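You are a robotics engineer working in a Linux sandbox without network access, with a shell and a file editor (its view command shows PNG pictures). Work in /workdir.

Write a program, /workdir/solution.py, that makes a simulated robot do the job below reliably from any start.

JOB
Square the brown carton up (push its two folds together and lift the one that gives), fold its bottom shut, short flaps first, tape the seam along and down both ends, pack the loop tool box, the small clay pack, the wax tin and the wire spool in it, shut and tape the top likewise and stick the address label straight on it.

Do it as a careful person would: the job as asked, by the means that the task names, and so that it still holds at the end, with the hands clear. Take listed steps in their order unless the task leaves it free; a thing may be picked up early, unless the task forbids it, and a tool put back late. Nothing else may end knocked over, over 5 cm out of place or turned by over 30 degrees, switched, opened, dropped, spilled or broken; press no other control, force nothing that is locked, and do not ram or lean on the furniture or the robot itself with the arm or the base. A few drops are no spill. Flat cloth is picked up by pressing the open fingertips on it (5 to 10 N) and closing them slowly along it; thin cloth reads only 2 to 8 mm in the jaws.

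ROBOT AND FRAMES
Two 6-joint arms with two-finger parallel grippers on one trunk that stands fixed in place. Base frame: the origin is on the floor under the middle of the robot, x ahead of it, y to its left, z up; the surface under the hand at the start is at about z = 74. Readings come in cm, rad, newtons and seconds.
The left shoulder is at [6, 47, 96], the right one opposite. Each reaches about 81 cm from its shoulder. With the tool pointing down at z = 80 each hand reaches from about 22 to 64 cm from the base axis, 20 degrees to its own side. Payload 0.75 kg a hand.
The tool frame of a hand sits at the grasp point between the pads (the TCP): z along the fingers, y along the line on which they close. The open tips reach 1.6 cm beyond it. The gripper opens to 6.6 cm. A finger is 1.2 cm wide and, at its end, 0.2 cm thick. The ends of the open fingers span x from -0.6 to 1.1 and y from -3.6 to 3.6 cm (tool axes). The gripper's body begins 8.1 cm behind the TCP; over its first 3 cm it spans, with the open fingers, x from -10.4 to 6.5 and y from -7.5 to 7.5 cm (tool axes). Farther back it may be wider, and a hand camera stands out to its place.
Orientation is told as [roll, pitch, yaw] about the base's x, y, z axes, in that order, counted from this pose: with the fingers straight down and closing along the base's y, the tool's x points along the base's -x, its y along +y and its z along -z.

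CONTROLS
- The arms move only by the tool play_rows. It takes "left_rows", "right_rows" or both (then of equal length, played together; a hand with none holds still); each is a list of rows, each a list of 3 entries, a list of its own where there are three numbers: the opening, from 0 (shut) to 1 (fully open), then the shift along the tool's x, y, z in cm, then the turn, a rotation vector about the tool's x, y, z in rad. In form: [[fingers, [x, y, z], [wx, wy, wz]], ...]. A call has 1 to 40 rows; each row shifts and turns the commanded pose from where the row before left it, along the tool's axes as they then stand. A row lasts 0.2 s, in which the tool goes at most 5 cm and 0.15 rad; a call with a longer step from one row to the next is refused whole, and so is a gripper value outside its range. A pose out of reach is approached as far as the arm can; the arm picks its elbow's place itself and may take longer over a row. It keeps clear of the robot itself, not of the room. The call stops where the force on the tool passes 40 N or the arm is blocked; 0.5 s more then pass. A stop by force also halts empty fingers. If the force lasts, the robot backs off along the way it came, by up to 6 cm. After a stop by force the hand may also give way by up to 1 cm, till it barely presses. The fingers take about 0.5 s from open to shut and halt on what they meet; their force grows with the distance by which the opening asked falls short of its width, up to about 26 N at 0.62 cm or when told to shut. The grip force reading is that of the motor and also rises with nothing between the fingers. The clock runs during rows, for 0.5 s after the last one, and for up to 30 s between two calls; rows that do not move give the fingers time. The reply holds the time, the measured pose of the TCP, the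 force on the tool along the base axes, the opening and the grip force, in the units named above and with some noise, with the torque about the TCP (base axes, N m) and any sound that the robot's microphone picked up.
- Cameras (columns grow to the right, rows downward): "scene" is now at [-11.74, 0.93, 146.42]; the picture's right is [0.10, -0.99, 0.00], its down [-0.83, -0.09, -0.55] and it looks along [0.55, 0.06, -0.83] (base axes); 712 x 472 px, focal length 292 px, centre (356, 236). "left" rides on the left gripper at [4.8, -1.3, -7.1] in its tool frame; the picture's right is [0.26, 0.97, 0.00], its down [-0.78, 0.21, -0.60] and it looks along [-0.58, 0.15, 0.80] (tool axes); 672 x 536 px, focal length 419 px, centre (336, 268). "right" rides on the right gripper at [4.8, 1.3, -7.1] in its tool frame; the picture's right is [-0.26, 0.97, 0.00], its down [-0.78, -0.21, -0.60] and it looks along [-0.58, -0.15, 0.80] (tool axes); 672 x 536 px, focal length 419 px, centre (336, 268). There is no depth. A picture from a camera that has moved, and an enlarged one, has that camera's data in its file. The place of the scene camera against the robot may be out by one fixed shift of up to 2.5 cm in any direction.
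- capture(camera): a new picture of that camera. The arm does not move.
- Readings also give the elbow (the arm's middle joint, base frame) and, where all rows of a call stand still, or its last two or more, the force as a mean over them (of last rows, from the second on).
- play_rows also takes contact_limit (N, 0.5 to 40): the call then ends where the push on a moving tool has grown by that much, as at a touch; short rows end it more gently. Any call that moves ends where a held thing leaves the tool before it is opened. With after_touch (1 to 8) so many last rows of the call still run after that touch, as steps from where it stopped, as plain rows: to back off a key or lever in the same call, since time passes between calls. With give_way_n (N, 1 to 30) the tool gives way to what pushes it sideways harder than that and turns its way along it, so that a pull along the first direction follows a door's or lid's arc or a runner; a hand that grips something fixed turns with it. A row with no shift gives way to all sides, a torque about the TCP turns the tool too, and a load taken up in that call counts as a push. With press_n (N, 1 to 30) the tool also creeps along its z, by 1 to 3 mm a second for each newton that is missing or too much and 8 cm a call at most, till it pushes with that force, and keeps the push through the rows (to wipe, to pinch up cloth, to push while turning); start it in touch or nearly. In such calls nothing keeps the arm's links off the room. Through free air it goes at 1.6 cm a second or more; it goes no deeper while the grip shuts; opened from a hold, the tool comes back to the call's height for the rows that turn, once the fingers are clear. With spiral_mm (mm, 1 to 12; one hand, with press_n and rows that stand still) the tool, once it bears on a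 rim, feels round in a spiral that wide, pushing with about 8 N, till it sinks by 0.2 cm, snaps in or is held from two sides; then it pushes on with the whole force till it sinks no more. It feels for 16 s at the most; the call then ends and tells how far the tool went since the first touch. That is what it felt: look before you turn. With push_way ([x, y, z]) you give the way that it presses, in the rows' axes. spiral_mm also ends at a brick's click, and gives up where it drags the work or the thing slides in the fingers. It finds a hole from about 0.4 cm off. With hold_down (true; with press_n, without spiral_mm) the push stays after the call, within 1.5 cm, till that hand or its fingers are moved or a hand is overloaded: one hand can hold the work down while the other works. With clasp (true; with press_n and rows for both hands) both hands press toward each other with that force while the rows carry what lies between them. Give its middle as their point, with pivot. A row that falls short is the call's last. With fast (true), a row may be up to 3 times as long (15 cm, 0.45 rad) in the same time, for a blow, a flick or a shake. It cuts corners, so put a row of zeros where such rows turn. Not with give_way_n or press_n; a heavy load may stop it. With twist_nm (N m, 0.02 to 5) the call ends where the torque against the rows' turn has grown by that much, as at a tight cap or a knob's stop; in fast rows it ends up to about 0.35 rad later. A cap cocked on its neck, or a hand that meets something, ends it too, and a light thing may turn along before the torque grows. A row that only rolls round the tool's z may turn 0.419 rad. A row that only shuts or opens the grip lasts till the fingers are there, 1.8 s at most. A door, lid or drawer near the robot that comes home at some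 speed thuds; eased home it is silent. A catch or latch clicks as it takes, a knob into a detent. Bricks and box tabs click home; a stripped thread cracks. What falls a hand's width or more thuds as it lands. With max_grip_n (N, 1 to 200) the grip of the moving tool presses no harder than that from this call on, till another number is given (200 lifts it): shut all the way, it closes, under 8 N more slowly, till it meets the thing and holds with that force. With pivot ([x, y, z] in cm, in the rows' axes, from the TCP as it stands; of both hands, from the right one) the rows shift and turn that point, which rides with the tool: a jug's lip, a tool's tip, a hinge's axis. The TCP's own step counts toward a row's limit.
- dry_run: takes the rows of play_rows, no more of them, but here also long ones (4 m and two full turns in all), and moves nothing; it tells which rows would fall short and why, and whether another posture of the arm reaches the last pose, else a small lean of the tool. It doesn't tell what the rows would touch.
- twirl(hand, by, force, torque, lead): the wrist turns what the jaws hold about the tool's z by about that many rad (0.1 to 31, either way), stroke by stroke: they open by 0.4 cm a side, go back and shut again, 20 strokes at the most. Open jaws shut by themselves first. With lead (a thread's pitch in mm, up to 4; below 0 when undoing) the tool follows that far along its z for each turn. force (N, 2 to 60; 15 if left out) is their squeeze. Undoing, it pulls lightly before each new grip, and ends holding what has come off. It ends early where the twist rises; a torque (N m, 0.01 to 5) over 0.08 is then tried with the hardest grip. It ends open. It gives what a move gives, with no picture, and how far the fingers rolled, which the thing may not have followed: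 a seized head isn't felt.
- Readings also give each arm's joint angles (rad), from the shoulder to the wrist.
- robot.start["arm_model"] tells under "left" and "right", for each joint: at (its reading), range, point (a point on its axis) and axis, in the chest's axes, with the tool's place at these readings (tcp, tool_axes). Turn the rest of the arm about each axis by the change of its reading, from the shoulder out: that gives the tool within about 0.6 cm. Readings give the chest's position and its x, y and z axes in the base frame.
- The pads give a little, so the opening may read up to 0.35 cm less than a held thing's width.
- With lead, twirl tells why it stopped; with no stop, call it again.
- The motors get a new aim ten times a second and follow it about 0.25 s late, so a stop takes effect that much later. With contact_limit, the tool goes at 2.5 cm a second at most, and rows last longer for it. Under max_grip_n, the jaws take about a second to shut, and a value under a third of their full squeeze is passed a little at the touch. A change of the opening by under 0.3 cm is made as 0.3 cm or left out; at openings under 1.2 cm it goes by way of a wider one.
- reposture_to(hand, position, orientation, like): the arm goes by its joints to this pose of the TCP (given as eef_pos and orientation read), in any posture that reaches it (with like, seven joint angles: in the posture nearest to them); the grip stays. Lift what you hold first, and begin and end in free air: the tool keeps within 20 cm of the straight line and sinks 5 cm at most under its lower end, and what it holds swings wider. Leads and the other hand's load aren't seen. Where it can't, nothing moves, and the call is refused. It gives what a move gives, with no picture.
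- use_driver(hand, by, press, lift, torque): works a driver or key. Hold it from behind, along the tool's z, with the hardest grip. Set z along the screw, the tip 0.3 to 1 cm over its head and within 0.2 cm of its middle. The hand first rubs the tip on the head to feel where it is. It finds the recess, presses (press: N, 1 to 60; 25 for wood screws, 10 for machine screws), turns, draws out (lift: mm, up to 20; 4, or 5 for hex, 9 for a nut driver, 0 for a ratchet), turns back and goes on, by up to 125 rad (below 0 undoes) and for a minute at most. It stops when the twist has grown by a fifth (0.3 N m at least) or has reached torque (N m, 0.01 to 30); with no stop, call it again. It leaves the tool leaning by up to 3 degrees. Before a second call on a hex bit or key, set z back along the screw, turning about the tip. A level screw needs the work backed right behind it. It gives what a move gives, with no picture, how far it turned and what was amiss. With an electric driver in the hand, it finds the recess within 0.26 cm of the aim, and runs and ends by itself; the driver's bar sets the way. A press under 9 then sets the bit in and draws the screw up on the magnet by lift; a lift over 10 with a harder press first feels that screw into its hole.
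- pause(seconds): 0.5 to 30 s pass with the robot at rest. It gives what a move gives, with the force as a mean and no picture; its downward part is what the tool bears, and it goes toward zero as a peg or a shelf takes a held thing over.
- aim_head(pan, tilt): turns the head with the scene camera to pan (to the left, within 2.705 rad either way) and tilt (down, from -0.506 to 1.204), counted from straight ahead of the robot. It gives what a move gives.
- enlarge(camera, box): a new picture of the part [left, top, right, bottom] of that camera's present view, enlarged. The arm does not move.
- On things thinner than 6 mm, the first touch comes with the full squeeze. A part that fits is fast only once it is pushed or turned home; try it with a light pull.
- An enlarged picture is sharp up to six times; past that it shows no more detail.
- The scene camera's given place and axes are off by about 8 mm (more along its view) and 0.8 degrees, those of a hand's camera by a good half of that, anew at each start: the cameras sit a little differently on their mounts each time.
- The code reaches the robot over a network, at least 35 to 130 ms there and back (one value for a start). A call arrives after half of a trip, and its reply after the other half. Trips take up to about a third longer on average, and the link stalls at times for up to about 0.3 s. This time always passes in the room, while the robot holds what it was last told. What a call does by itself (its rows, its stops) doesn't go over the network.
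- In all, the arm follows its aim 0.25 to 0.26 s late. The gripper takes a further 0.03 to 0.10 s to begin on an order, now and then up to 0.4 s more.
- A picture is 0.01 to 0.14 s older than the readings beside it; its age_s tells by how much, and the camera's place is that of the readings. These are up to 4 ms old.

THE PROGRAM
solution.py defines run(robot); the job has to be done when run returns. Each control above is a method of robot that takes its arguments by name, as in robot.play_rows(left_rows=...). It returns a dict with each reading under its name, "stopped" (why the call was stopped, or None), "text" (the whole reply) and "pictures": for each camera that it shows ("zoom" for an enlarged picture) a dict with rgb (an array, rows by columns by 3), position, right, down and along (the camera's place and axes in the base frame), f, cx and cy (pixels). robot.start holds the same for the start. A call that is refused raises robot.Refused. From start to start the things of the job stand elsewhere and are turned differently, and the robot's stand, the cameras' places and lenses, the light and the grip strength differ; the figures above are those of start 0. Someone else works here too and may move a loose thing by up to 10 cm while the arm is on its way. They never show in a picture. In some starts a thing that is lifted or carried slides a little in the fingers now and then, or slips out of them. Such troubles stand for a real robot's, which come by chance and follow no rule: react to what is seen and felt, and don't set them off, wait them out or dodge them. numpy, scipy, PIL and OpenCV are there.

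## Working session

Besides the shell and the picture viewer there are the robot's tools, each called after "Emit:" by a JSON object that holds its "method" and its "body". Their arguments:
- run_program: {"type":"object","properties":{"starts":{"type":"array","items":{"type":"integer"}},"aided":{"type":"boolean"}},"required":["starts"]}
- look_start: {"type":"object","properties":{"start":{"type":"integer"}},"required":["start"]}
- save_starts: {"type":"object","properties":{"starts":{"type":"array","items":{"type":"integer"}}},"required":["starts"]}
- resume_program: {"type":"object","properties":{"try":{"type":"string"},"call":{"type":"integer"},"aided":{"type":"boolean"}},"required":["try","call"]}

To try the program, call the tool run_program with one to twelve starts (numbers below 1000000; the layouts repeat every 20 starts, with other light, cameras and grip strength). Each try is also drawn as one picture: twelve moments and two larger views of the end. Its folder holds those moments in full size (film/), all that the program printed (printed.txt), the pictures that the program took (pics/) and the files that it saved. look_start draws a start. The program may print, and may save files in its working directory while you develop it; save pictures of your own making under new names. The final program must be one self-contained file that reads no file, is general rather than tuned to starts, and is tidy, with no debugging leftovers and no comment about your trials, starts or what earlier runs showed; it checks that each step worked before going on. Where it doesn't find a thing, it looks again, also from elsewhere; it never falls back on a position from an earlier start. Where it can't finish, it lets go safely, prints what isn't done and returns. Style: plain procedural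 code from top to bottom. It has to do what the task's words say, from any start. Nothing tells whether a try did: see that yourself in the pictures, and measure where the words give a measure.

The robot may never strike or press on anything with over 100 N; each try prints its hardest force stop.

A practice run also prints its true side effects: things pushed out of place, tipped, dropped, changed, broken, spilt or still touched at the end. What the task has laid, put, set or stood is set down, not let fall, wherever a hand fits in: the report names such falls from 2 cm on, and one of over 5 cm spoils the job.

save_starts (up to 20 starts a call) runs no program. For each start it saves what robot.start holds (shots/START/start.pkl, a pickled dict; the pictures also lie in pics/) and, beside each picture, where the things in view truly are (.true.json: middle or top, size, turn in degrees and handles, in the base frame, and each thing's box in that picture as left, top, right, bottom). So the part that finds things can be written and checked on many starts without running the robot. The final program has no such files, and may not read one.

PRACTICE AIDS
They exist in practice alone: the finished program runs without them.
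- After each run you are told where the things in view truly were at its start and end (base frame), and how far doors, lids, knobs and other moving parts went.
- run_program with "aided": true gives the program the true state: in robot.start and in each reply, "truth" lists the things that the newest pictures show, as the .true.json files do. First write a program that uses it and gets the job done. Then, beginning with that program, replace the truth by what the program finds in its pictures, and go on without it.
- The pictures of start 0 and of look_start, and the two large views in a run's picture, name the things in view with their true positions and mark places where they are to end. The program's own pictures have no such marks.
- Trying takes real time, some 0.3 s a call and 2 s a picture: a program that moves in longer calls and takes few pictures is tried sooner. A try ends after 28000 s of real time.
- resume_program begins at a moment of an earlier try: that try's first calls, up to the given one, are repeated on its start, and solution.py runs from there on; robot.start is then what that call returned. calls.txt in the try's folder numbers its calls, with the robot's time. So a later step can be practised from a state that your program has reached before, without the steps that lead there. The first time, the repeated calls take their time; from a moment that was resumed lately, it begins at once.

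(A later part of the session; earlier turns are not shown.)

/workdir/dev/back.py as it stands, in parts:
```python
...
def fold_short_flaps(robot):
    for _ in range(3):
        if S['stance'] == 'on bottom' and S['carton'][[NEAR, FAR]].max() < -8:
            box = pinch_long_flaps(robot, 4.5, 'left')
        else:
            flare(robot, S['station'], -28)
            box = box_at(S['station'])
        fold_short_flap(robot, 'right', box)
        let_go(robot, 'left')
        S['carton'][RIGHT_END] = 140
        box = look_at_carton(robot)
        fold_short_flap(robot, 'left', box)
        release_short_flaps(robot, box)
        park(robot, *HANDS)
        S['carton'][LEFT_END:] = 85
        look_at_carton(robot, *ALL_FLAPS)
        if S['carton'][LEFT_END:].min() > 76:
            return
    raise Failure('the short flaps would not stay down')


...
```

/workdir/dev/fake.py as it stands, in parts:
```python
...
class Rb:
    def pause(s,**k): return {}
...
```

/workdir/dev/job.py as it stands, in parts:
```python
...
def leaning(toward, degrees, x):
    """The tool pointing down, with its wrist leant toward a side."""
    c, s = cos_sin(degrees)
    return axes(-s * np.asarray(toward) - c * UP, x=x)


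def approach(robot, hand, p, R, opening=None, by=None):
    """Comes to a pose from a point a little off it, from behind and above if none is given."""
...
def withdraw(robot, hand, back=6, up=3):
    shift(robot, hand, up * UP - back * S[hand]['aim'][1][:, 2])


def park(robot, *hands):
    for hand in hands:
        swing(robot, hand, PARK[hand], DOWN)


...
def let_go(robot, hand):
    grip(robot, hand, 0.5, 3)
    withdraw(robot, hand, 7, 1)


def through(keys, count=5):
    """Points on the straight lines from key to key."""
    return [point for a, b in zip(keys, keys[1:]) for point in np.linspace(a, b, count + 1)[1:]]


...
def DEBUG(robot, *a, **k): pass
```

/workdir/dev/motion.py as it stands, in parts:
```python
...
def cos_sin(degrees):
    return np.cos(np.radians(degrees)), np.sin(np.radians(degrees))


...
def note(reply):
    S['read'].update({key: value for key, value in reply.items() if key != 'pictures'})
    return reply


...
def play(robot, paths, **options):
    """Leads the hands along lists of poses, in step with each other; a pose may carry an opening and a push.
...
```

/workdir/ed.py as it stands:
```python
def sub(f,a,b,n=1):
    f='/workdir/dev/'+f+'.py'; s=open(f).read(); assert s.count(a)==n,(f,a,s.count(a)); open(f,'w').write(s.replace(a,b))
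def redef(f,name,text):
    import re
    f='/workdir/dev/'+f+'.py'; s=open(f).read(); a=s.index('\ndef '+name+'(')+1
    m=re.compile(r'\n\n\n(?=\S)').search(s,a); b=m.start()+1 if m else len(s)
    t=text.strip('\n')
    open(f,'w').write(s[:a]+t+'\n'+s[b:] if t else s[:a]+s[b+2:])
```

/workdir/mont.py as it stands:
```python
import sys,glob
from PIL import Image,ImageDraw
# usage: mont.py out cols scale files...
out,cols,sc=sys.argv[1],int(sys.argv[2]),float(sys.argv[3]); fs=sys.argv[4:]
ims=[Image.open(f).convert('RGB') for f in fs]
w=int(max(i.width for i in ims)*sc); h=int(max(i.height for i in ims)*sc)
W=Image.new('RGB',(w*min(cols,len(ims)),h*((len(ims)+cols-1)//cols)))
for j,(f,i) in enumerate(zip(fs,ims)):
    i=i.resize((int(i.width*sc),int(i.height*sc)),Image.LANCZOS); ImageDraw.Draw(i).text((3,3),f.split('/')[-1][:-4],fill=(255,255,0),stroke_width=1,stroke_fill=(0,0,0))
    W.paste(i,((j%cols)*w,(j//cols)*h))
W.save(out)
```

View /workdir/v/a.png

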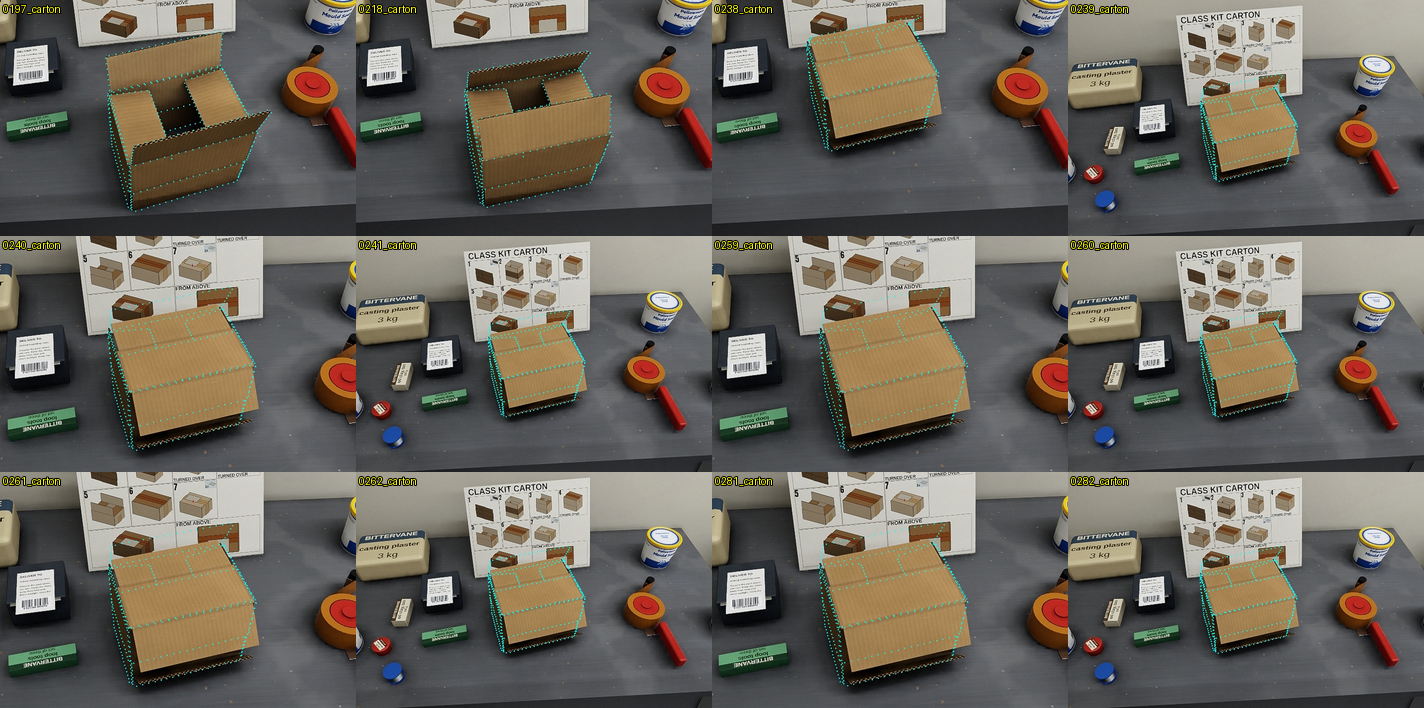

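```bash
cd /workdir && python3 - <<'E'
from ed import *
redef('job','press_long_flaps','''
def press_long_flaps(robot, box):
    """Pushes both half-shut long flaps down at once, so that the carton stays where it is, and no harder than they need."""
    c, u, w = box

    def arc(hand, angle, push):
        k, (cos, sin) = SIDE[hand], cos_sin(angle)
        r = np.interp(angle, [0, 90], [6.2, 5.2])
        point = c - k * (HALF_WIDTH - r * sin + cos) * w + (r * cos + 0.6 * sin) * UP
        return *at(point, leaning(k * rz(11) @ u, 45 - 5 * k, -w)), AJAR, push * (k * cos * w - sin * UP)

    for hand in HANDS:
        approach(robot, hand, *arc(hand, 8, 0)[:3], 6 * UP - 3 * SIDE[hand] * w)
    play(robot, {hand: [arc(hand, *key) for key in through([(8, 0), (45, 3), (70, 4.5), (92, 5)], 8)] for hand in HANDS})
    DEBUG(robot, 'pressed', *HANDS)
    note(robot.pause(seconds=6))
    play(robot, {hand: [arc(hand, *key) for key in through([(92, 5), (60, 0), (30, 0)])] for hand in HANDS})
    for hand in HANDS:
        withdraw(robot, hand, 5, 4)
''')
E
```

```text
(no output)
```

Emit:
{"method": "resume_program", "body": {"try": "097_start6", "call": 194, "aided": true}}

```text
start 6: the program ran to its end; ended at 1030 s after 292 calls; force stops 0; side effects: kit carton right is still touched; kit carton right top is still touched; picture: runs/100_start6/film.png
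truly, at the start (base frame, cm): brown carton middle [43.0, -10.7, 74.2], turned -80.0 degrees; loop tool box middle [42.2, 18.3, 75.2], turned 100.0 degrees; brown carton inside top [38.9, -11.4, 81.8], turned -80.0 degrees; small clay pack middle [31.9, 14.1, 75.6], turned -54.0 degrees; wax tin middle [39.5, 36.2, 75.3], turned -137.0 degrees; wire spool middle [30.4, 30.6, 75.7], turned 36.0 degrees; address label middle [55.0, 20.1, 81.5], turned -83.0 degrees; brown carton left bottom flap middle [34.3, -8.7, 74.8], turned to 0.0 degrees (shut 90.0, open 0.0); lid middle [41.0, 47.5, 84.6], turned -90.0 degrees; brown carton front bottom flap middle [34.5, -12.2, 74.2], turned to 0.0 degrees (shut 90.0, open 0.0); brown carton left wall middle [42.4, -7.2, 74.8], turned to 2.0 degrees (shut 90.0, open 0.0); brown carton left top flap middle [50.5, -5.8, 74.8], turned to 0.0 degrees (shut 90.0, open 0.0); brown carton front top flap middle [51.5, -9.2, 74.2], turned to 0.0 degrees (shut 90.0, open 0.0); shellac tub middle [41.0, 47.5, 79.4], turned -90.0 degrees; brown carton back bottom flap middle [37.1, -27.0, 75.1], turned to 0.0 degrees (shut 90.0, open 0.0); brown carton back wall middle [45.6, -25.5, 75.1], turned to 178.0 degrees (shut 90.0, open 0.0)
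truly, at the end (base frame, cm): brown carton middle [39.8, -5.9, 79.0], turned -75.0 degrees; loop tool box middle [35.5, -7.0, 75.9], turned 105.0 degrees; brown carton inside top [32.4, -7.8, 74.8], turned -75.0 degrees; small clay pack middle [29.8, -8.6, 76.3], turned -74.0 degrees; wax tin middle [29.6, -8.6, 79.2], turned 75.0 degrees; wire spool middle [36.0, -7.1, 78.8], turned -124.0 degrees; address label middle [55.0, 20.1, 81.5], turned -83.0 degrees; brown carton right top flap middle [34.9, -17.5, 79.9], turned to 158.1 degrees (shut 90.0, open 0.0); brown carton right wall middle [35.3, -18.9, 79.0], turned to 88.2 degrees (shut 90.0, open 0.0); brown carton right bottom flap middle [34.2, -15.2, 74.6], turned to 89.9 degrees (shut 90.0, open 0.0); brown carton back wall middle [25.0, -10.2, 79.0], turned to 91.8 degrees (shut 90.0, open 0.0); brown carton back top flap middle [23.7, -10.6, 87.4], turned to -21.0 degrees (shut 90.0, open 0.0); brown carton back bottom flap middle [28.7, -9.3, 74.2], turned to 90.2 degrees (shut 90.0, open 0.0); brown carton left top flap middle [29.5, 2.8, 87.2], turned to 0.0 degrees (shut 90.0, open 0.0); brown carton front bottom flap middle [36.1, -6.8, 74.2], turned to 90.2 degrees (shut 90.0, open 0.0); brown carton front top flap middle [41.6, -5.4, 87.2], turned to -28.7 degrees (shut 90.0, open 0.0)
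truly, parts that move: brown carton left bottom flap turns from 90 (shut) to 0 (open) degrees: 0 at the start, 0 to 96 on the way, 90 at the end; brown carton front bottom flap turns from 90 (shut) to 0 (open) degrees: 0 at the start, -11 to 90.5 on the way, 90.2 at the end; brown carton left wall turns from 90 (shut) to 0 (open) degrees: 2 at the start, 2 to 89.2 on the way, 88.2 at the end; brown carton left top flap turns from 90 (shut) to 0 (open) degrees: 0 at the start, 0 to 0 on the way, 0 at the end; brown carton front top flap turns from 90 (shut) to 0 (open) degrees: 0 at the start, -54 to 5 on the way, -28.7 at the end; brown carton back bottom flap turns from 90 (shut) to 0 (open) degrees: 0 at the start, -12.9 to 90.7 on the way, 90.2 at the end; brown carton back wall turns from 90 (shut) to 0 (open) degrees: 178 at the start, 90.8 to 178 on the way, 91.8 at the end; brown carton right wall turns from 90 (shut) to 0 (open) degrees: 87.8 at the start, 87.4 to 89.2 on the way, 88.2 at the end
EXC r)
                    ~~~~~~~~~~~~~~~~^^^
  File "/workdir/dev/back.py", line 37, in fold_short_flaps
    box = look_at_carton(robot)
  File "/workdir/dev/front.py", line 303, in look_at_carton
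    raise Failure('the carton is not as it should be')
motion.Failure: the carton is not as it should be
```

```bash
cd /workdir && grep -v "^ *File\|~~~" runs/100_start6/log.txt | sed 's/  */ /g; s/ q \[.*//; s/ er \[[^]]*\]//' | cut -c1-140 | awk '/heard/{printf "%s ", $0; next}1' | sed "s/TEXT \['heard://g" | head -150; python3 mont.py v/a.png 6 0.36 runs/100_start6/o/*.jpg
```

```text
[197] carton [ 33.4 -9.9 14.8 -2.4 -11. -13. 97.5 100.5] 0.63 0.97 rb99
width 0.24
width 0.26
[211] bent l tip [27.8 -5.2 94.7] e [-0.3 -0.4 0.6] F [-8. 7. 3.] w 0.29
[211] bent r tip [ 39. -15.9 94.2] e [0.1 0.1 0.1] F [5. 1. 1.] w 0.29
[220] carton [ 33.6 -10.5 11.2 -2.2 26. 20.5 97.5 100.5] 0.62 0.98 rb99
[231] pressed l tip [ 31.1 -11. 91.8] e [-0.1 0. 0.1] F [-0. -0. 8.] w 0.83
[231] pressed r tip [ 36.1 -10.1 92.2] e [ 0.2 -0. 0.6] F [ 2. -0. 7.] w 0.82
[238] carton [ 33.2 -10.6 11. -1.9 57.5 51. 97.5 100.5] 0.64 0.94 rb99
[245] held l tip [31.9 -4.9 91.7] e [-0.2 -0.2 -0.1] F [ 2. -5. 18.] w 4.2
[246] carton [ 33.2 -10.6 11.4 -1.9 90. 90. 90. 90. ] 0.49 0.90 lb96 lw88 fb90 bb91 rb99 lt0 ft1 bt0
== done longs call 246 t 545.4
[249] gun 0.70 [ 36. -45.7 4.5] None
width 2.18
 [263]  rip, rip']  [265]  rip']  [266]  rip']  [267]  rip']  [268]  rip']  [269]  rip']  [280]  rip']  [281]  rip']  [282]  rip']  [283]  rip']  [287]  rip']  [289]  snap'] [299] carton [ 33.2 -10.7 11.6 -1.9 84. 88. 90. 90. ] 0.58 0.99 rb99
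== done tape call 299 t 656.1
[306] 0 l tip [34. 1.5 86.6] e [ 0.4 0.2 -0.3] F [-5. 23. 0.] w 0.87
[306] 0 r tip [ 38.6 -21.5 86.7] e [ 0.4 -0.4 -0.2] F [ 5. -19. -1.] w 6.56
[307] 45 l tip [30.5 1. 90.7] e [ 0.6 0.4 -1. ] F [ 1. 15. -1.] w 0.87
[307] 45 r tip [ 34.9 -22. 91.3] e [ 0.4 -0.2 -0.3] F [ 8. -20. -4.] w 6.56
[308] 90 l tip [27.5 0.3 84. ] e [ 0.7 0.4 -0.6] F [-3. 22. 3.] w 0.87
[308] 90 r tip [ 31.7 -22.7 85.1] e [ 0.3 -0.2 0.4] F [ 1. -24. 6.] w 6.56
[309] 90 l tip [26.6 1.8 84.4] e [ 0.2 -0.3 -0.2] F [ 3. -6. -3.] w 0.87
[309] 90 r tip [ 31.5 -24.4 84.6] e [-0.3 0.2 -0. ] F [-4. 0. 4.] w 6.56
[313] note on flaps 49.7 97.3
[313] note lying 59.3 98.7
[313] note on bottom 41.1 96.9
[314] carton [ 29.6 -11.2 9.1 -1.1 90. 90. 90. 90. ] 0.59 0.99 
[321] 0 l tip [30.9 1. 84.4] e [ 0.4 0.3 -0.2] F [-3. 22. 2.] w 0.87
[321] 0 r tip [ 34.7 -22.1 84.6] e [ 0.5 -0.4 -0. ] F [ 5. -22. 3.] w 6.6
[322] 45 l tip [29.4 0.8 87.5] e [ 0.5 0.3 -0.4] F [ 1. 18. -1.] w 0.87
[322] 45 r tip [ 32.8 -22.2 87.5] e [ 0.3 -0.2 -0.4] F [ 7. -20. -5.] w 6.6
[323] 90 l tip [28.8 0.9 81.2] e [-0. 0.4 -0.4] F [-4. 19. 3.] w 0.87
[323] 90 r tip [ 32.6 -22.2 81.8] e [ 0.2 -0.1 0.2] F [ -1. -18. 7.] w 6.6
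[324] 90 l tip [28.7 2.6 81.5] e [ 0.2 -0.1 -0.1] F [ 3. -4. -3.] w 0.87
[324] 90 r tip [ 32.6 -24. 81.3] e [-0.2 0.3 -0.3] F [-4. 0. 3.] w 6.56
[328] note on flaps 57.5 97.5
[328] note lying 50.2 96.2
[328] note on bottom 62.7 97.8
[329] carton [ 33.8 -10.3 8. 0.9 0. 0. 0. 0. ] 0.63 0.98 rt0
== done turn_over call 329 t 736.5
[332] carton [ 33.8 -10.3 8. 1.1 0.5 1. -0.5 0. ] 0.63 0.99 rt0
width 0.26
width 0.26
[346] bent l tip [20.6 -5.5 86.9] e [1.4 0.1 0.7] F [7. 3. 6.] w 3.62
[346] bent r tip [47. -8.9 85.6] e [-0.8 0.3 -0.5] F [-15. -4. 8.] w 3.6
[355] carton [ 33.4 -7.5 17.2 0.9 -21. -27.5 -1.5 -1.5] 0.64 0.99 rt-2
[356] loop tool box 0.88 [ 42.7 18.5 -80. ] ('err', array([0.5, 0.2]), 0)
[356] grasp loop tool box [ 42.7 18.5 100. ] 1.8 [16 0 0]
[359] loop tool box 0.77 [ 42.6 18.6 -78.9] ('err', array([0.4, 0.3]), 1)
[363] loop tool box there 0.62 [ 42.6 18.6 -78.9] ('err', array([0.4, 0.3]), 1)
width 3.69
[370] over l tip [36.3 -7.1 78.4] e [-0. -0.1 0. ] F [ 1. -2. 1.] w 3.69
[371] down l tip [36.3 -6.8 76.4] e [-0. 0.1 0.1] F [-0. -0. 3.] w 3.69
width 3.69
packed loop tool box [35.6, -6.8, 76.2]
[378] carton [ 33.4 -7.5 17.2 0.9 -21. -28. -1.5 -1.5] 0.63 0.85 rt-2
[379] clay pack 0.84 [52.1 32.8 2.2] ('err', array([0.2, 0.1]), 3)
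[379] grasp clay pack [ 52.1 32.8 182.2] 1.6 [16 0 0]
[382] clay pack 0.89 [52.2 33. -0.4] ('err', array([0.4, 0.3]), 1)
[388] clay pack there 0.76 [52.2 33. -0.4] ('err', array([0.4, 0.3]), 1)
width 4.49
[396] over l tip [30.7 -8.6 78.4] e [0.1 0.1 0. ] F [-6. 8. -0.] w 4.49
[397] down l tip [31. -8.8 76.6] e [ 0.3 -0.1 0.3] F [-0. 2. 1.] w 4.49
width 4.49
packed clay pack [30.1, -8.5, 76.4]
[404] carton [ 33.4 -7.5 17.2 0.9 -21. -28. -1.5 -1.5] 0.63 0.79 rt-2
[405] wire spool 0.93 [ 30.8 30.6 -80. ] ('err', array([ 0.4, -0. ]), -26)
[405] grasp wire spool [ 30.8 30.6 260. ] 1.9 [16 0 0]
[408] wire spool 0.95 [ 30.6 30.8 -80. ] ('err', array([0.2, 0.1]), -26)
[413] wire spool there -1.00 [ 30.6 30.8 -80. ] ('err', array([ 1.1, -8.9]), -26)
[414] grasp wire spool [ 30.6 30.8 260. ] 1.9 [16 0 0]
[417] wire spool 0.93 [ 29.5 39.7 -80. ] ('err', array([0. , 0.1]), -26)
[417] grasp wire spool [ 29.5 39.7 260. ] 1.5 [16 0 0]
[420] wire spool 0.95 [ 29.5 39.8 -80. ] ('err', array([0. , 0.1]), -26)
[424] wire spool there 0.76 [ 29.5 39.8 -80. ] ('err', array([0. , 0.1]), -26)
width 4.23
[434] over l tip [36.1 -6.6 80. ] e [-0.2 0.3 -0.6] F [-2. 4. 0.] w 4.23
[435] down l tip [36.2 -7. 78.8] e [-0.2 -0. 0. ] F [ 0. -0. 2.] w 4.23
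width 4.23
packed wire spool [35.4, -6.9, 78.9]
[442] carton [ 33.4 -7.5 17.2 0.9 -21. -28. -1.5 -1.5] 0.61 0.77 rt-2
[443] wax tin 0.72 [ 39.6 36.1 -80. ] ('err', array([ 0.1, -0.1]), -33)
[443] grasp wax tin [ 39.6 36.1 260. ] 0.9 [16 0 0]
[446] wax tin 0.65 [ 39.7 36.8 -80. ] ('err', array([0.2, 0.5]), -33)
[451] wax tin there 0.54 [ 39.7 36.8 -80. ] ('err', array([0.2, 0.5]), -33)
width 4.85
[460] over l tip [30.5 -9. 81.8] e [-0. -0.3 0.5] F [-5. 9. 1.] w 4.81
[461] down l tip [30.7 -8.9 79.9] e [ 0.2 -0.2 0.4] F [ 1. -1. 1.] w 4.81
width 4.81
packed wax tin [29.9, -8.4, 79.2]
== done pack call 465 t 986.4
[467] carton [ 33.4 -7.5 17.2 0.9 -21. -28. -1.5 -1.5] 0.61 0.80 rt-2
width 0.24
[477] 2 r tip [ 32. -19.6 87.2] e [ 0.3 -0.4 0.2] F [-4. -8. 1.] w 6.54
[478] 4 r tip [ 31.4 -17.1 82.3] e [0.2 0.3 0.6] F [-3. -3. 5.] w 6.6
 [479] STOP stopped in row 10 (right hand): the held thing left the tool; the commanded pose is now the measured one
[480] 6 r tip [ 32.2 -18.1 80.9] e [0.6 0.4 0.9] F [2. 3. 6.] w 4.35
 [481] STOP stopped in row 5 (right hand): the held thing left the tool; the commanded pose is now the measured one
[482] 7 r tip [ 32. -19.4 80.6] e [ 0.3 -0.4 0.2] F [5. 2. 0.] w 1.43
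[485] carton [ 33.1 -7.8 16.2 1.1 -21. -28. -1.5 140. ] 0.32 0.42 rt158 rb90 bt-21 bb90 lt0 fb90 ft-29
[486] carton [ 33.1 -7.7 16.1 0.8 -21. -28. -1.5 140. ] 0.34 0.42 rt158 rb90 bt-21 bb90 lt0 fb90 ft-29
Traceback (most recent call last):
motion.Failure: the carton is not as it should be
```

View /workdir/v/a.png

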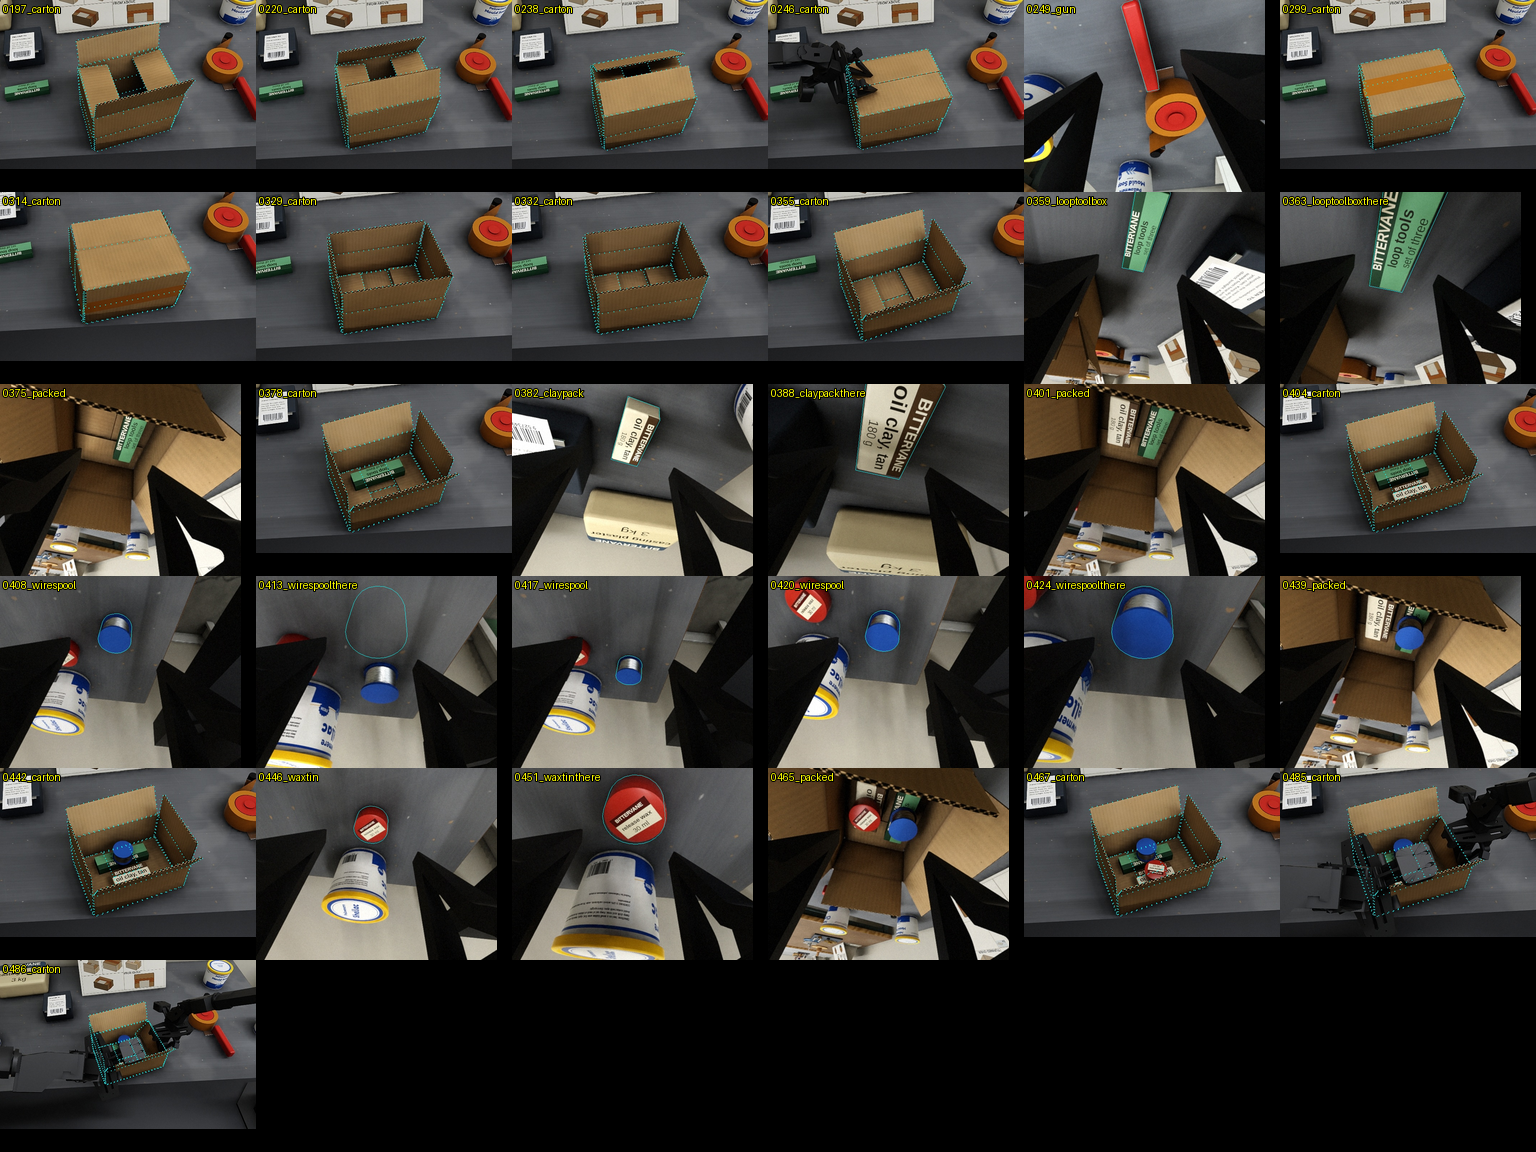

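```bash
cd /workdir && python3 - <<'E'
from ed import *
sub('back',"""        let_go(robot, 'left')
        S['carton'][RIGHT_END] = 140""","""        let_go(robot, 'left')
        park(robot, 'left')
        S['carton'][RIGHT_END] = 150""")
E
cat > lg.sh <<'E'
#!/bin/bash
# lg.sh [run glob] [grep -v pattern] : compact log
d=$(ls -d /workdir/runs/${1:-*} | sort -V | tail -1); echo $d
grep -v "^ *File\|~~~\|^Traceback\|^    \|held thing left${2:+\\|$2}" $d/log.txt | sed 's/  */ /g; s/ q \[.*//; s/ er \[[^]]*\]//; s/array//g' | cut -c1-${CUT:-150} | awk '/heard/{printf "%s", $0; next}1' | sed "s/ TEXT \['heard://g; s/'\]//g" | tail -${TAIL:-200}
E
chmod +x lg.sh; echo "100_start6 pack" > resume.txt
```

```text
(no output)
```

Emit:
{"method": "resume_program", "body": {"try": "100_start6", "call": 465, "aided": true}}

```text
start 6: the program ran to its end; ended at 1005 s after 30 calls; force stops 5, the hardest at 52 N; side effects: none; picture: runs/101_start6/film.png
truly, at the start (base frame, cm): brown carton middle [43.0, -10.7, 74.2], turned -80.0 degrees; loop tool box middle [42.2, 18.3, 75.2], turned 100.0 degrees; brown carton inside top [38.9, -11.4, 81.8], turned -80.0 degrees; small clay pack middle [31.9, 14.1, 75.6], turned -54.0 degrees; wax tin middle [39.5, 36.2, 75.3], turned -137.0 degrees; wire spool middle [30.4, 30.6, 75.7], turned 36.0 degrees; address label middle [55.0, 20.1, 81.5], turned -83.0 degrees; brown carton left bottom flap middle [34.3, -8.7, 74.8], turned to 0.0 degrees (shut 90.0, open 0.0); lid middle [41.0, 47.5, 84.6], turned -90.0 degrees; brown carton front bottom flap middle [34.5, -12.2, 74.2], turned to 0.0 degrees (shut 90.0, open 0.0); brown carton left wall middle [42.4, -7.2, 74.8], turned to 2.0 degrees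 (shut 90.0, open 0.0); brown carton left top flap middle [50.5, -5.8, 74.8], turned to 0.0 degrees (shut 90.0, open 0.0); brown carton front top flap middle [51.5, -9.2, 74.2], turned to 0.0 degrees (shut 90.0, open 0.0); shellac tub middle [41.0, 47.5, 79.4], turned -90.0 degrees; brown carton back bottom flap middle [37.1, -27.0, 75.1], turned to 0.0 degrees (shut 90.0, open 0.0); brown carton back wall middle [45.6, -25.5, 75.1], turned to 178.0 degrees (shut 90.0, open 0.0)
truly, at the end (base frame, cm): brown carton middle [44.1, -6.3, 86.3], turned -38.0 degrees; loop tool box middle [43.4, 19.9, 75.2], turned 111.0 degrees; small clay pack middle [51.9, 32.7, 75.6], turned -1.0 degrees; wax tin middle [39.5, 36.2, 75.3], turned -137.0 degrees; wire spool middle [30.4, 30.6, 75.7], turned 36.0 degrees; address label middle [55.0, 20.1, 81.5], turned -83.0 degrees; brown carton front bottom flap middle [45.9, -4.0, 93.4], turned to 53.0 degrees (shut 90.0, open 0.0); brown carton left bottom flap middle [43.0, 4.3, 90.4], turned to 95.2 degrees (shut 90.0, open 0.0); brown carton left wall middle [40.0, 6.7, 86.3], turned to 90.3 degrees (shut 90.0, open 0.0); brown carton back bottom flap middle [51.6, 3.3, 93.5], turned to 53.1 degrees (shut 90.0, open 0.0); brown carton right bottom flap middle [54.6, -4.9, 90.2], turned to 98.2 degrees (shut 90.0, open 0.0); brown carton back wall middle [53.5, 5.8, 86.4], turned to 89.7 degrees (shut 90.0, open 0.0); brown carton left top flap middle [40.0, 6.8, 78.1], turned to -1.3 degrees (shut 90.0, open 0.0); brown carton front top flap middle [43.6, -6.9, 77.7], turned to -12.6 degrees (shut 90.0, open 0.0); brown carton back top flap middle [53.3, 5.5, 77.8], turned to 5.6 degrees (shut 90.0, open 0.0); lid middle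 [41.0, -67.0, 84.6], turned -90.0 degrees
truly, parts that move: brown carton left bottom flap turns from 90 (shut) to 0 (open) degrees: 0 at the start, 0 to 115.5 on the way, 95.2 at the end; brown carton front bottom flap turns from 90 (shut) to 0 (open) degrees: 0 at the start, -11 to 90.5 on the way, 53 at the end; brown carton left wall turns from 90 (shut) to 0 (open) degrees: 2 at the start, 2 to 92.4 on the way, 90.3 at the end; brown carton left top flap turns from 90 (shut) to 0 (open) degrees: 0 at the start, -3.1 to 0 on the way, -1.3 at the end; brown carton front top flap turns from 90 (shut) to 0 (open) degrees: 0 at the start, -23.1 to 1.5 on the way, -12.6 at the end; brown carton back bottom flap turns from 90 (shut) to 0 (open) degrees: 0 at the start, -12.9 to 90.6 on the way, 53.1 at the end; brown carton back wall turns from 90 (shut) to 0 (open) degrees: 178 at the start, 87.6 to 178 on the way, 89.7 at the end; brown carton right bottom flap turns from 90 (shut) to 0 (open) degrees: 99.1 at the start, 98.2 to 99.1 on the way, 98.2 at the end
EXC     ~~~~~~~~~~~~~~~~^^^
  File "/workdir/dev/back.py", line 30, in fold_short_flaps
    box = pinch_long_flaps(robot, 4.5, 'left')
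  File "/workdir/dev/back.py", line 18, in pinch_long_flaps
    raise Failure('the long flaps could not be gripped')
motion.Failure: the long flaps could not be gripped
```

```bash
cd /workdir && ./lg.sh | head -8; head -3 runs/101_start6/calls.txt; sed -n '194,197p;244,250p' runs/100_start6/calls.txt;  sed -n '194,197p;244,250p' runs/101_start6/calls.txt; ls runs/101_start6 runs/101_start6/film; python3 mont.py v/a.png 4 0.45 runs/101_start6/film/*.png runs/101_start6/film/*.jpg 2>/dev/null || python3 mont.py v/a.png 4 0.45 runs/101_start6/film/*
```

```text
/workdir/runs/101_start6
 [466] TEXT ['left hand out of reach, approached as far as the arm can: row 1 (row 1: the arm is stretched; short by 3.7 cm and 0.052 rad)
[468] carton [41.1 -4.5 69.7 0.9 -1. 0. 4. 1. ] 0.36 0.94 bb54 lb96 fb53 lw90 rb98
[469] carton [ 40.9 -4.8 71.4 0.9 2.5 -3.5 5.5 -18. ] 0.45 0.92 bb54 lb96 fb53 lw90 rb98
width 0.0
[479] carton [ 44.1 1. 56.8 -0.6 2.5 -4.5 -1.5 -11. ] 0.37 0.94 
[480] carton [ 44.1 1. 56.8 0.6 2.5 -5. -1.5 -12.5] 0.41 0.93 
 [483] STOP stopped in row 2 (left hand): the force on the tool passed its limit at 40 N (the readings are from after the stop); the commanded pose is
1 0.8 s reposture_to
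2 1.7 s reposture_to
3 4.7 s play_rows
194 427.4 s enlarge
195 428.2 s play_rows
196 429.1 s play_rows
197 429.2 s enlarge
244 543.6 s play_rows
245 545.4 s play_rows
246 545.5 s enlarge
247 548.0 s play_rows
248 549.2 s pause
249 549.3 s capture
250 551.0 s play_rows
194 427.4 s enlarge
195 428.2 s play_rows
196 429.1 s play_rows
197 429.2 s enlarge
244 543.6 s play_rows
245 545.4 s play_rows
246 545.5 s enlarge
247 548.0 s play_rows
248 549.2 s pause
249 549.3 s capture
250 551.0 s play_rows
runs/101_start6:
calls.txt
film
film.png
log.txt
o
pics
printed.txt
s
solution.py

runs/101_start6/film:
00_427s.png
01_450s.png
02_508s.png
03_536s.png
04_598s.png
05_633s.png
06_704s.png
07_741s.png
08_825s.png
09_869s.png
10_966s.png
11_1005s.png
```

View /workdir/v/a.png

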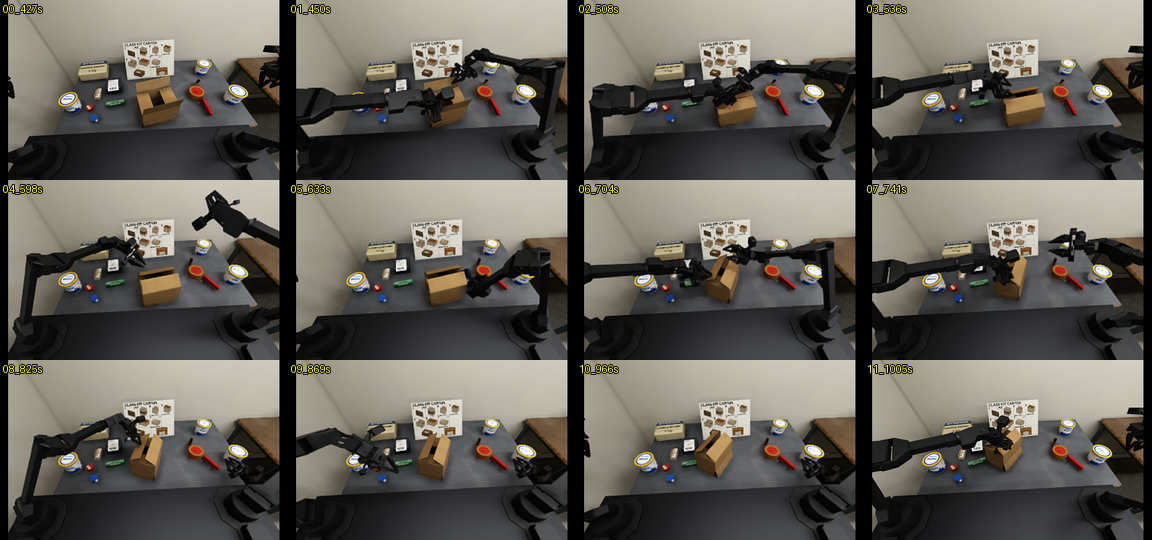

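Emit:
{"method": "run_program", "body": {"starts": [6,10,3,0], "aided": true}}

```text
start 6: the program ran to its end; ended at 1322 s after 583 calls; force stops 0; side effects: none; picture: runs/102_start6/film.png
truly, at the start (base frame, cm): brown carton middle [43.0, -10.7, 74.2], turned -80.0 degrees; loop tool box middle [42.2, 18.3, 75.2], turned 100.0 degrees; brown carton inside top [38.9, -11.4, 81.8], turned -80.0 degrees; small clay pack middle [31.9, 14.1, 75.6], turned -54.0 degrees; wax tin middle [39.5, 36.2, 75.3], turned -137.0 degrees; wire spool middle [30.4, 30.6, 75.7], turned 36.0 degrees; address label middle [55.0, 20.1, 81.5], turned -83.0 degrees; brown carton left bottom flap middle [34.3, -8.7, 74.8], turned to 0.0 degrees (shut 90.0, open 0.0); lid middle [41.0, 47.5, 84.6], turned -90.0 degrees; brown carton front bottom flap middle [34.5, -12.2, 74.2], turned to 0.0 degrees (shut 90.0, open 0.0); brown carton left wall middle [42.4, -7.2, 74.8], turned to 2.0 degrees (shut 90.0, open 0.0); brown carton left top flap middle [50.5, -5.8, 74.8], turned to 0.0 degrees (shut 90.0, open 0.0); brown carton front top flap middle [51.5, -9.2, 74.2], turned to 0.0 degrees (shut 90.0, open 0.0); shellac tub middle [41.0, 47.5, 79.4], turned -90.0 degrees; brown carton back bottom flap middle [37.1, -27.0, 75.1], turned to 0.0 degrees (shut 90.0, open 0.0); brown carton back wall middle [45.6, -25.5, 75.1], turned to 178.0 degrees (shut 90.0, open 0.0)
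truly, at the end (base frame, cm): brown carton middle [44.4, -33.0, 84.2], turned -109.0 degrees; loop tool box middle [42.1, -27.8, 79.4], turned 71.0 degrees; small clay pack middle [34.6, -27.7, 76.9], turned -108.0 degrees; wax tin middle [36.9, -20.7, 77.9], turned -16.0 degrees; wire spool middle [37.9, -28.6, 78.8], turned -91.0 degrees; address label middle [55.0, 20.1, 81.5], turned -83.0 degrees; lid middle [41.0, 47.5, 84.6], turned -90.0 degrees; brown carton right top flap middle [33.5, -37.2, 85.6], turned to 88.3 degrees (shut 90.0, open 0.0); lid middle [41.0, -67.0, 84.6], turned -90.0 degrees; brown carton right wall middle [33.9, -41.4, 81.4], turned to 88.3 degrees (shut 90.0, open 0.0); brown carton front top flap middle [39.2, -31.2, 89.8], turned to 52.4 degrees (shut 90.0, open 0.0); shellac tub middle [41.0, 47.5, 79.4], turned -90.0 degrees; brown carton back top flap middle [30.8, -28.8, 86.4], turned to 50.9 degrees (shut 90.0, open 0.0); clay slip tub middle [41.0, -67.0, 79.4], turned -90.0 degrees; brown carton right bottom flap middle [36.6, -38.3, 77.2], turned to 89.7 degrees (shut 90.0, open 0.0); red tape gun middle [43.5, -49.0, 76.9], turned 25.0 degrees
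truly, parts that move: brown carton left bottom flap turns from 90 (shut) to 0 (open) degrees: 0 at the start, 0 to 166.1 on the way, 89.7 at the end; brown carton front bottom flap turns from 90 (shut) to 0 (open) degrees: 0 at the start, -25.8 to 90.7 on the way, 90 at the end; brown carton left wall turns from 90 (shut) to 0 (open) degrees: 2 at the start, 2 to 135 on the way, 88.3 at the end; brown carton left top flap turns from 90 (shut) to 0 (open) degrees: 0 at the start, 0 to 165.2 on the way, 98.4 at the end; brown carton front top flap turns from 90 (shut) to 0 (open) degrees: 0 at the start, -41.2 to 90.3 on the way, 52.4 at the end; brown carton back bottom flap turns from 90 (shut) to 0 (open) degrees: 0 at the start, -25.6 to 90.6 on the way, 89.9 at the end; brown carton back wall turns from 90 (shut) to 0 (open) degrees: 178 at the start, 45 to 178 on the way, 91.7 at the end; brown carton back top flap turns from 90 (shut) to 0 (open) degrees: 0 at the start, -40.1 to 89.1 on the way, 50.9 at the end
EXC         ~^^^^^^^
  File "/workdir/dev/hooks.py", line 34, in longs2
    def longs2(r): fold_long_flaps(r)
                   ~~~~~~~~~~~~~~~^^^
  File "/workdir/dev/back.py", line 67, in fold_long_flaps
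    raise Failure('the long flaps would not shut')
motion.Failure: the long flaps would not shut

start 10: the program ran to its end; ended at 1428 s after 646 calls; force stops 2, the hardest at 45 N; side effects: none; picture: runs/102_start10/film.png
truly, at the start (base frame, cm): loop tool box middle [42.5, 21.7, 75.2], turned -135.0 degrees; brown carton inside top [43.7, -3.4, 81.8], turned -142.0 degrees; small clay pack middle [34.4, 9.8, 75.6], turned -152.0 degrees; wax tin middle [29.3, 34.7, 75.3], turned 20.0 degrees; wire spool middle [39.2, 32.2, 75.7], turned -14.0 degrees; address label middle [56.8, 20.9, 81.5], turned -91.0 degrees; lid middle [41.0, 47.5, 84.6], turned -90.0 degrees; shellac tub middle [41.0, 47.5, 79.4], turned -90.0 degrees; brown carton back bottom flap middle [29.2, -9.2, 75.1], turned to 0.0 degrees (shut 90.0, open 0.0); brown carton front bottom flap middle [41.0, 0.0, 74.2], turned to 0.0 degrees (shut 90.0, open 0.0); brown carton back wall middle [34.5, -16.0, 75.1], turned to 178.0 degrees (shut 90.0, open 0.0); brown carton left bottom flap middle [44.0, 1.9, 74.8], turned to 0.0 degrees (shut 90.0, open 0.0); label feeder middle [59.4, 20.9, 77.7], turned -91.0 degrees; brown carton left wall middle [49.1, -4.6, 74.8], turned to 2.0 degrees (shut 90.0, open 0.0); brown carton back top flap middle [39.8, -22.8, 75.1], turned to 0.0 degrees (shut 90.0, open 0.0); brown carton front top flap middle [51.7, -13.6, 74.2], turned to 0.0 degrees (shut 90.0, open 0.0)
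truly, at the end (base frame, cm): address label middle [56.8, 20.9, 81.5], turned -91.0 degrees; lid middle [41.1, 47.3, 84.6], turned -90.0 degrees; lid middle [41.0, -67.0, 84.6], turned -90.0 degrees; shellac tub middle [41.1, 47.3, 79.4], turned -90.0 degrees; clay slip tub middle [41.0, -67.0, 79.4], turned -90.0 degrees
truly, parts that move: brown carton back bottom flap turns from 90 (shut) to 0 (open) degrees: 0 at the start, -25.2 to 90.6 on the way, 90 at the end; brown carton front bottom flap turns from 90 (shut) to 0 (open) degrees: 0 at the start, -23.9 to 90.5 on the way, 90 at the end; brown carton back wall turns from 90 (shut) to 0 (open) degrees: 178 at the start, 45 to 178 on the way, 91.4 at the end; brown carton left bottom flap turns from 90 (shut) to 0 (open) degrees: 0 at the start, 0 to 164.2 on the way, 89.7 at the end; brown carton left wall turns from 90 (shut) to 0 (open) degrees: 2 at the start, 2 to 135 on the way, 88.6 at the end; brown carton back top flap turns from 90 (shut) to 0 (open) degrees: 0 at the start, -41.3 to 90.4 on the way, 52.7 at the end; brown carton front top flap turns from 90 (shut) to 0 (open) degrees: 0 at the start, -50.3 to 90.5 on the way, 35.8 at the end; brown carton left top flap turns from 90 (shut) to 0 (open) degrees: 0 at the start, 0 to 165 on the way, 93.5 at the end
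EXC                  ~^^^^^^^
  File "/workdir/dev/back.py", line 188, in label_carton
    look_at_carton(robot)
    ~~~~~~~~~~~~~~^^^^^^^
  File "/workdir/dev/front.py", line 303, in look_at_carton
    raise Failure('the carton is not as it should be')
motion.Failure: the carton is not as it should be

start 3: the program ran to its end; ended at 946 s after 426 calls; force stops 0; side effects: none; picture: runs/102_start3/film.png
truly, at the start (base frame, cm): brown carton middle [45.1, -12.6, 74.2], turned -91.0 degrees; loop tool box middle [35.9, 27.6, 75.2], turned 18.0 degrees; brown carton inside top [40.9, -12.6, 81.8], turned -91.0 degrees; small clay pack middle [49.7, 19.0, 75.6], turned 4.0 degrees; wax tin middle [47.7, 9.2, 75.3], turned 6.0 degrees; wire spool middle [40.6, 11.6, 75.7], turned -81.0 degrees; address label middle [62.2, 14.0, 81.5], turned -90.0 degrees; brown carton front bottom flap middle [36.5, -12.5, 74.2], turned to 0.0 degrees (shut 90.0, open 0.0); brown carton left bottom flap middle [36.9, -9.0, 74.8], turned to 0.0 degrees (shut 90.0, open 0.0); brown carton back bottom flap middle [36.3, -27.5, 75.1], turned to 0.0 degrees (shut 90.0, open 0.0); brown carton left wall middle [45.2, -9.1, 74.8], turned to 2.0 degrees (shut 90.0, open 0.0); brown carton back wall middle [45.0, -27.6, 75.1], turned to 178.0 degrees (shut 90.0, open 0.0); brown carton front top flap middle [53.8, -12.7, 74.2], turned to 0.0 degrees (shut 90.0, open 0.0); brown carton left top flap middle [53.4, -9.2, 74.8], turned to 0.0 degrees (shut 90.0, open 0.0); brown carton back top flap middle [53.6, -27.7, 75.1], turned to 0.0 degrees (shut 90.0, open 0.0); lid middle [46.0, 42.5, 84.6], turned -90.0 degrees
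truly, at the end (base frame, cm): brown carton middle [41.1, -5.4, 79.0], turned -73.0 degrees; loop tool box middle [36.4, -6.7, 75.9], turned 107.0 degrees; brown carton inside top [33.8, -7.7, 74.8], turned -73.0 degrees; small clay pack middle [30.9, -9.3, 76.3], turned -74.0 degrees; wax tin middle [47.8, 9.8, 75.3], turned 8.0 degrees; wire spool middle [36.2, -6.3, 78.8], turned -133.0 degrees; address label middle [62.2, 14.0, 81.5], turned -90.0 degrees; lid middle [46.0, 42.5, 84.6], turned -90.0 degrees; lid middle [46.0, -72.0, 84.6], turned -90.0 degrees; shellac tub middle [46.0, 42.5, 79.4], turned -90.0 degrees; clay slip tub middle [46.0, -72.0, 79.4], turned -90.0 degrees; red tape gun middle [49.5, -47.7, 76.9], turned 6.0 degrees; brown carton right top flap middle [37.2, -18.8, 87.2], turned to -1.5 degrees (shut 90.0, open 0.0)
truly, parts that move: brown carton front bottom flap turns from 90 (shut) to 0 (open) degrees: 0 at the start, -26.8 to 90.5 on the way, 90.3 at the end; brown carton left bottom flap turns from 90 (shut) to 0 (open) degrees: 0 at the start, 0 to 165 on the way, 90 at the end; brown carton back bottom flap turns from 90 (shut) to 0 (open) degrees: 0 at the start, -25.6 to 90.4 on the way, 90.2 at the end; brown carton left wall turns from 90 (shut) to 0 (open) degrees: 2 at the start, 2 to 135 on the way, 87.5 at the end; brown carton back wall turns from 90 (shut) to 0 (open) degrees: 178 at the start, 45 to 178 on the way, 92.5 at the end; brown carton front top flap turns from 90 (shut) to 0 (open) degrees: 0 at the start, -46 to 2.5 on the way, -24.1 at the end; brown carton left top flap turns from 90 (shut) to 0 (open) degrees: 0 at the start, 0 to 0.7 on the way, 0.7 at the end; brown carton back top flap turns from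 90 (shut) to 0 (open) degrees: 0 at the start, -42.6 to 8.8 on the way, -22 at the end
EXC 2, 45, 22), (42, -20, 22)])
    ~~~~~~~~^^^^^^^^^^^^^^^^^^^^^^^^^^^^^^^^^^^^^^^^^^^^^^^^^^^^^^^^^^^^^^^^^^^^^^^^^^^^^^^^^^^^^^^^^^^^^^^^^^^^^^^^^^^^^^^^^^^^^
  File "/workdir/dev/front.py", line 35, in look_for
    raise Failure(f'the {name} was not found')
motion.Failure: the wax tin was not found

start 0: the program ran to its end; ended at 827 s after 364 calls; force stops 4, the hardest at 71 N; side effects: kit carton is still touched; picture: runs/102_start0/film.png
truly, at the start (base frame, cm): loop tool box middle [46.4, 32.8, 75.2], turned 85.0 degrees; brown carton inside top [46.0, -1.6, 81.8], turned -110.0 degrees; small clay pack middle [29.3, 13.8, 75.6], turned 82.0 degrees; wax tin middle [46.7, 15.9, 75.3], turned -165.0 degrees; wire spool middle [64.1, 35.3, 75.7], turned 173.0 degrees; address label middle [60.9, 23.7, 81.5], turned -104.0 degrees; lid middle [46.0, 52.5, 84.6], turned -90.0 degrees; shellac tub middle [46.0, 52.5, 79.4], turned -90.0 degrees; brown carton back bottom flap middle [36.8, -14.3, 75.1], turned to 0.0 degrees (shut 90.0, open 0.0); label feeder middle [63.5, 23.1, 77.7], turned -104.0 degrees; brown carton front bottom flap middle [41.8, -0.2, 74.2], turned to 0.0 degrees (shut 90.0, open 0.0); brown carton back wall middle [45.0, -17.2, 75.1], turned to 178.0 degrees (shut 90.0, open 0.0); brown carton left bottom flap middle [43.4, 3.0, 74.8], turned to 0.0 degrees (shut 90.0, open 0.0); brown carton left wall middle [51.1, 0.3, 74.8], turned to 2.0 degrees (shut 90.0, open 0.0); brown carton back top flap middle [53.1, -20.1, 75.1], turned to 0.0 degrees (shut 90.0, open 0.0); brown carton front top flap middle [58.1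, -5.9, 74.2], turned to 0.0 degrees (shut 90.0, open 0.0)
truly, at the end (base frame, cm): brown carton middle [24.2, -17.9, 80.4], turned -66.0 degrees; loop tool box middle [46.4, 32.8, 75.2], turned 85.0 degrees; brown carton inside top [23.9, -19.7, 89.0], turned -66.0 degrees; small clay pack middle [34.1, 29.3, 75.6], turned -180.0 degrees; wax tin middle [46.8, 16.6, 75.3], turned -164.0 degrees; wire spool middle [64.1, 35.3, 75.7], turned 173.0 degrees; address label middle [60.9, 23.7, 81.5], turned -104.0 degrees; lid middle [46.0, 52.5, 84.6], turned -90.0 degrees; lid middle [46.0, -62.0, 84.6], turned -90.0 degrees; shellac tub middle [46.0, 52.5, 79.4], turned -90.0 degrees; brown carton right wall middle [31.7, -27.8, 85.4], turned to 91.5 degrees (shut 90.0, open 0.0); clay slip tub middle [46.0, -62.0, 79.4], turned -90.0 degrees; brown carton back bottom flap middle [24.9, -19.6, 92.8], turned to 90.4 degrees (shut 90.0, open 0.0); brown carton back wall middle [30.4, -17.5, 94.5], turned to 88.5 degrees (shut 90.0, open 0.0); brown carton front bottom flap middle [21.8, -20.0, 85.7], turned to 90.4 degrees (shut 90.0, open 0.0)
truly, parts that move: brown carton back bottom flap turns from 90 (shut) to 0 (open) degrees: 0 at the start, -25.3 to 90.6 on the way, 90.4 at the end; brown carton front bottom flap turns from 90 (shut) to 0 (open) degrees: 0 at the start, -24.9 to 90.7 on the way, 90.4 at the end; brown carton back wall turns from 90 (shut) to 0 (open) degrees: 178 at the start, 45 to 178 on the way, 88.5 at the end; brown carton left bottom flap turns from 90 (shut) to 0 (open) degrees: 0 at the start, 0 to 156.5 on the way, 93.5 at the end; brown carton left wall turns from 90 (shut) to 0 (open) degrees: 2 at the start, 2 to 135 on the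 way, 91.5 at the end; brown carton back top flap turns from 90 (shut) to 0 (open) degrees: 0 at the start, -5 to 11.2 on the way, 0.3 at the end; brown carton front top flap turns from 90 (shut) to 0 (open) degrees: 0 at the start, -0.7 to 14.3 on the way, 2.7 at the end; brown carton left top flap turns from 90 (shut) to 0 (open) degrees: 0 at the start, 0 to 0.9 on the way, 0.8 at the end
EXC                     ~^^^^^^^
  File "/workdir/dev/back.py", line 123, in turn_over
    look_at_carton(robot)
    ~~~~~~~~~~~~~~^^^^^^^
  File "/workdir/dev/front.py", line 303, in look_at_carton
    raise Failure('the carton is not as it should be')
motion.Failure: the carton is not as it should be
```

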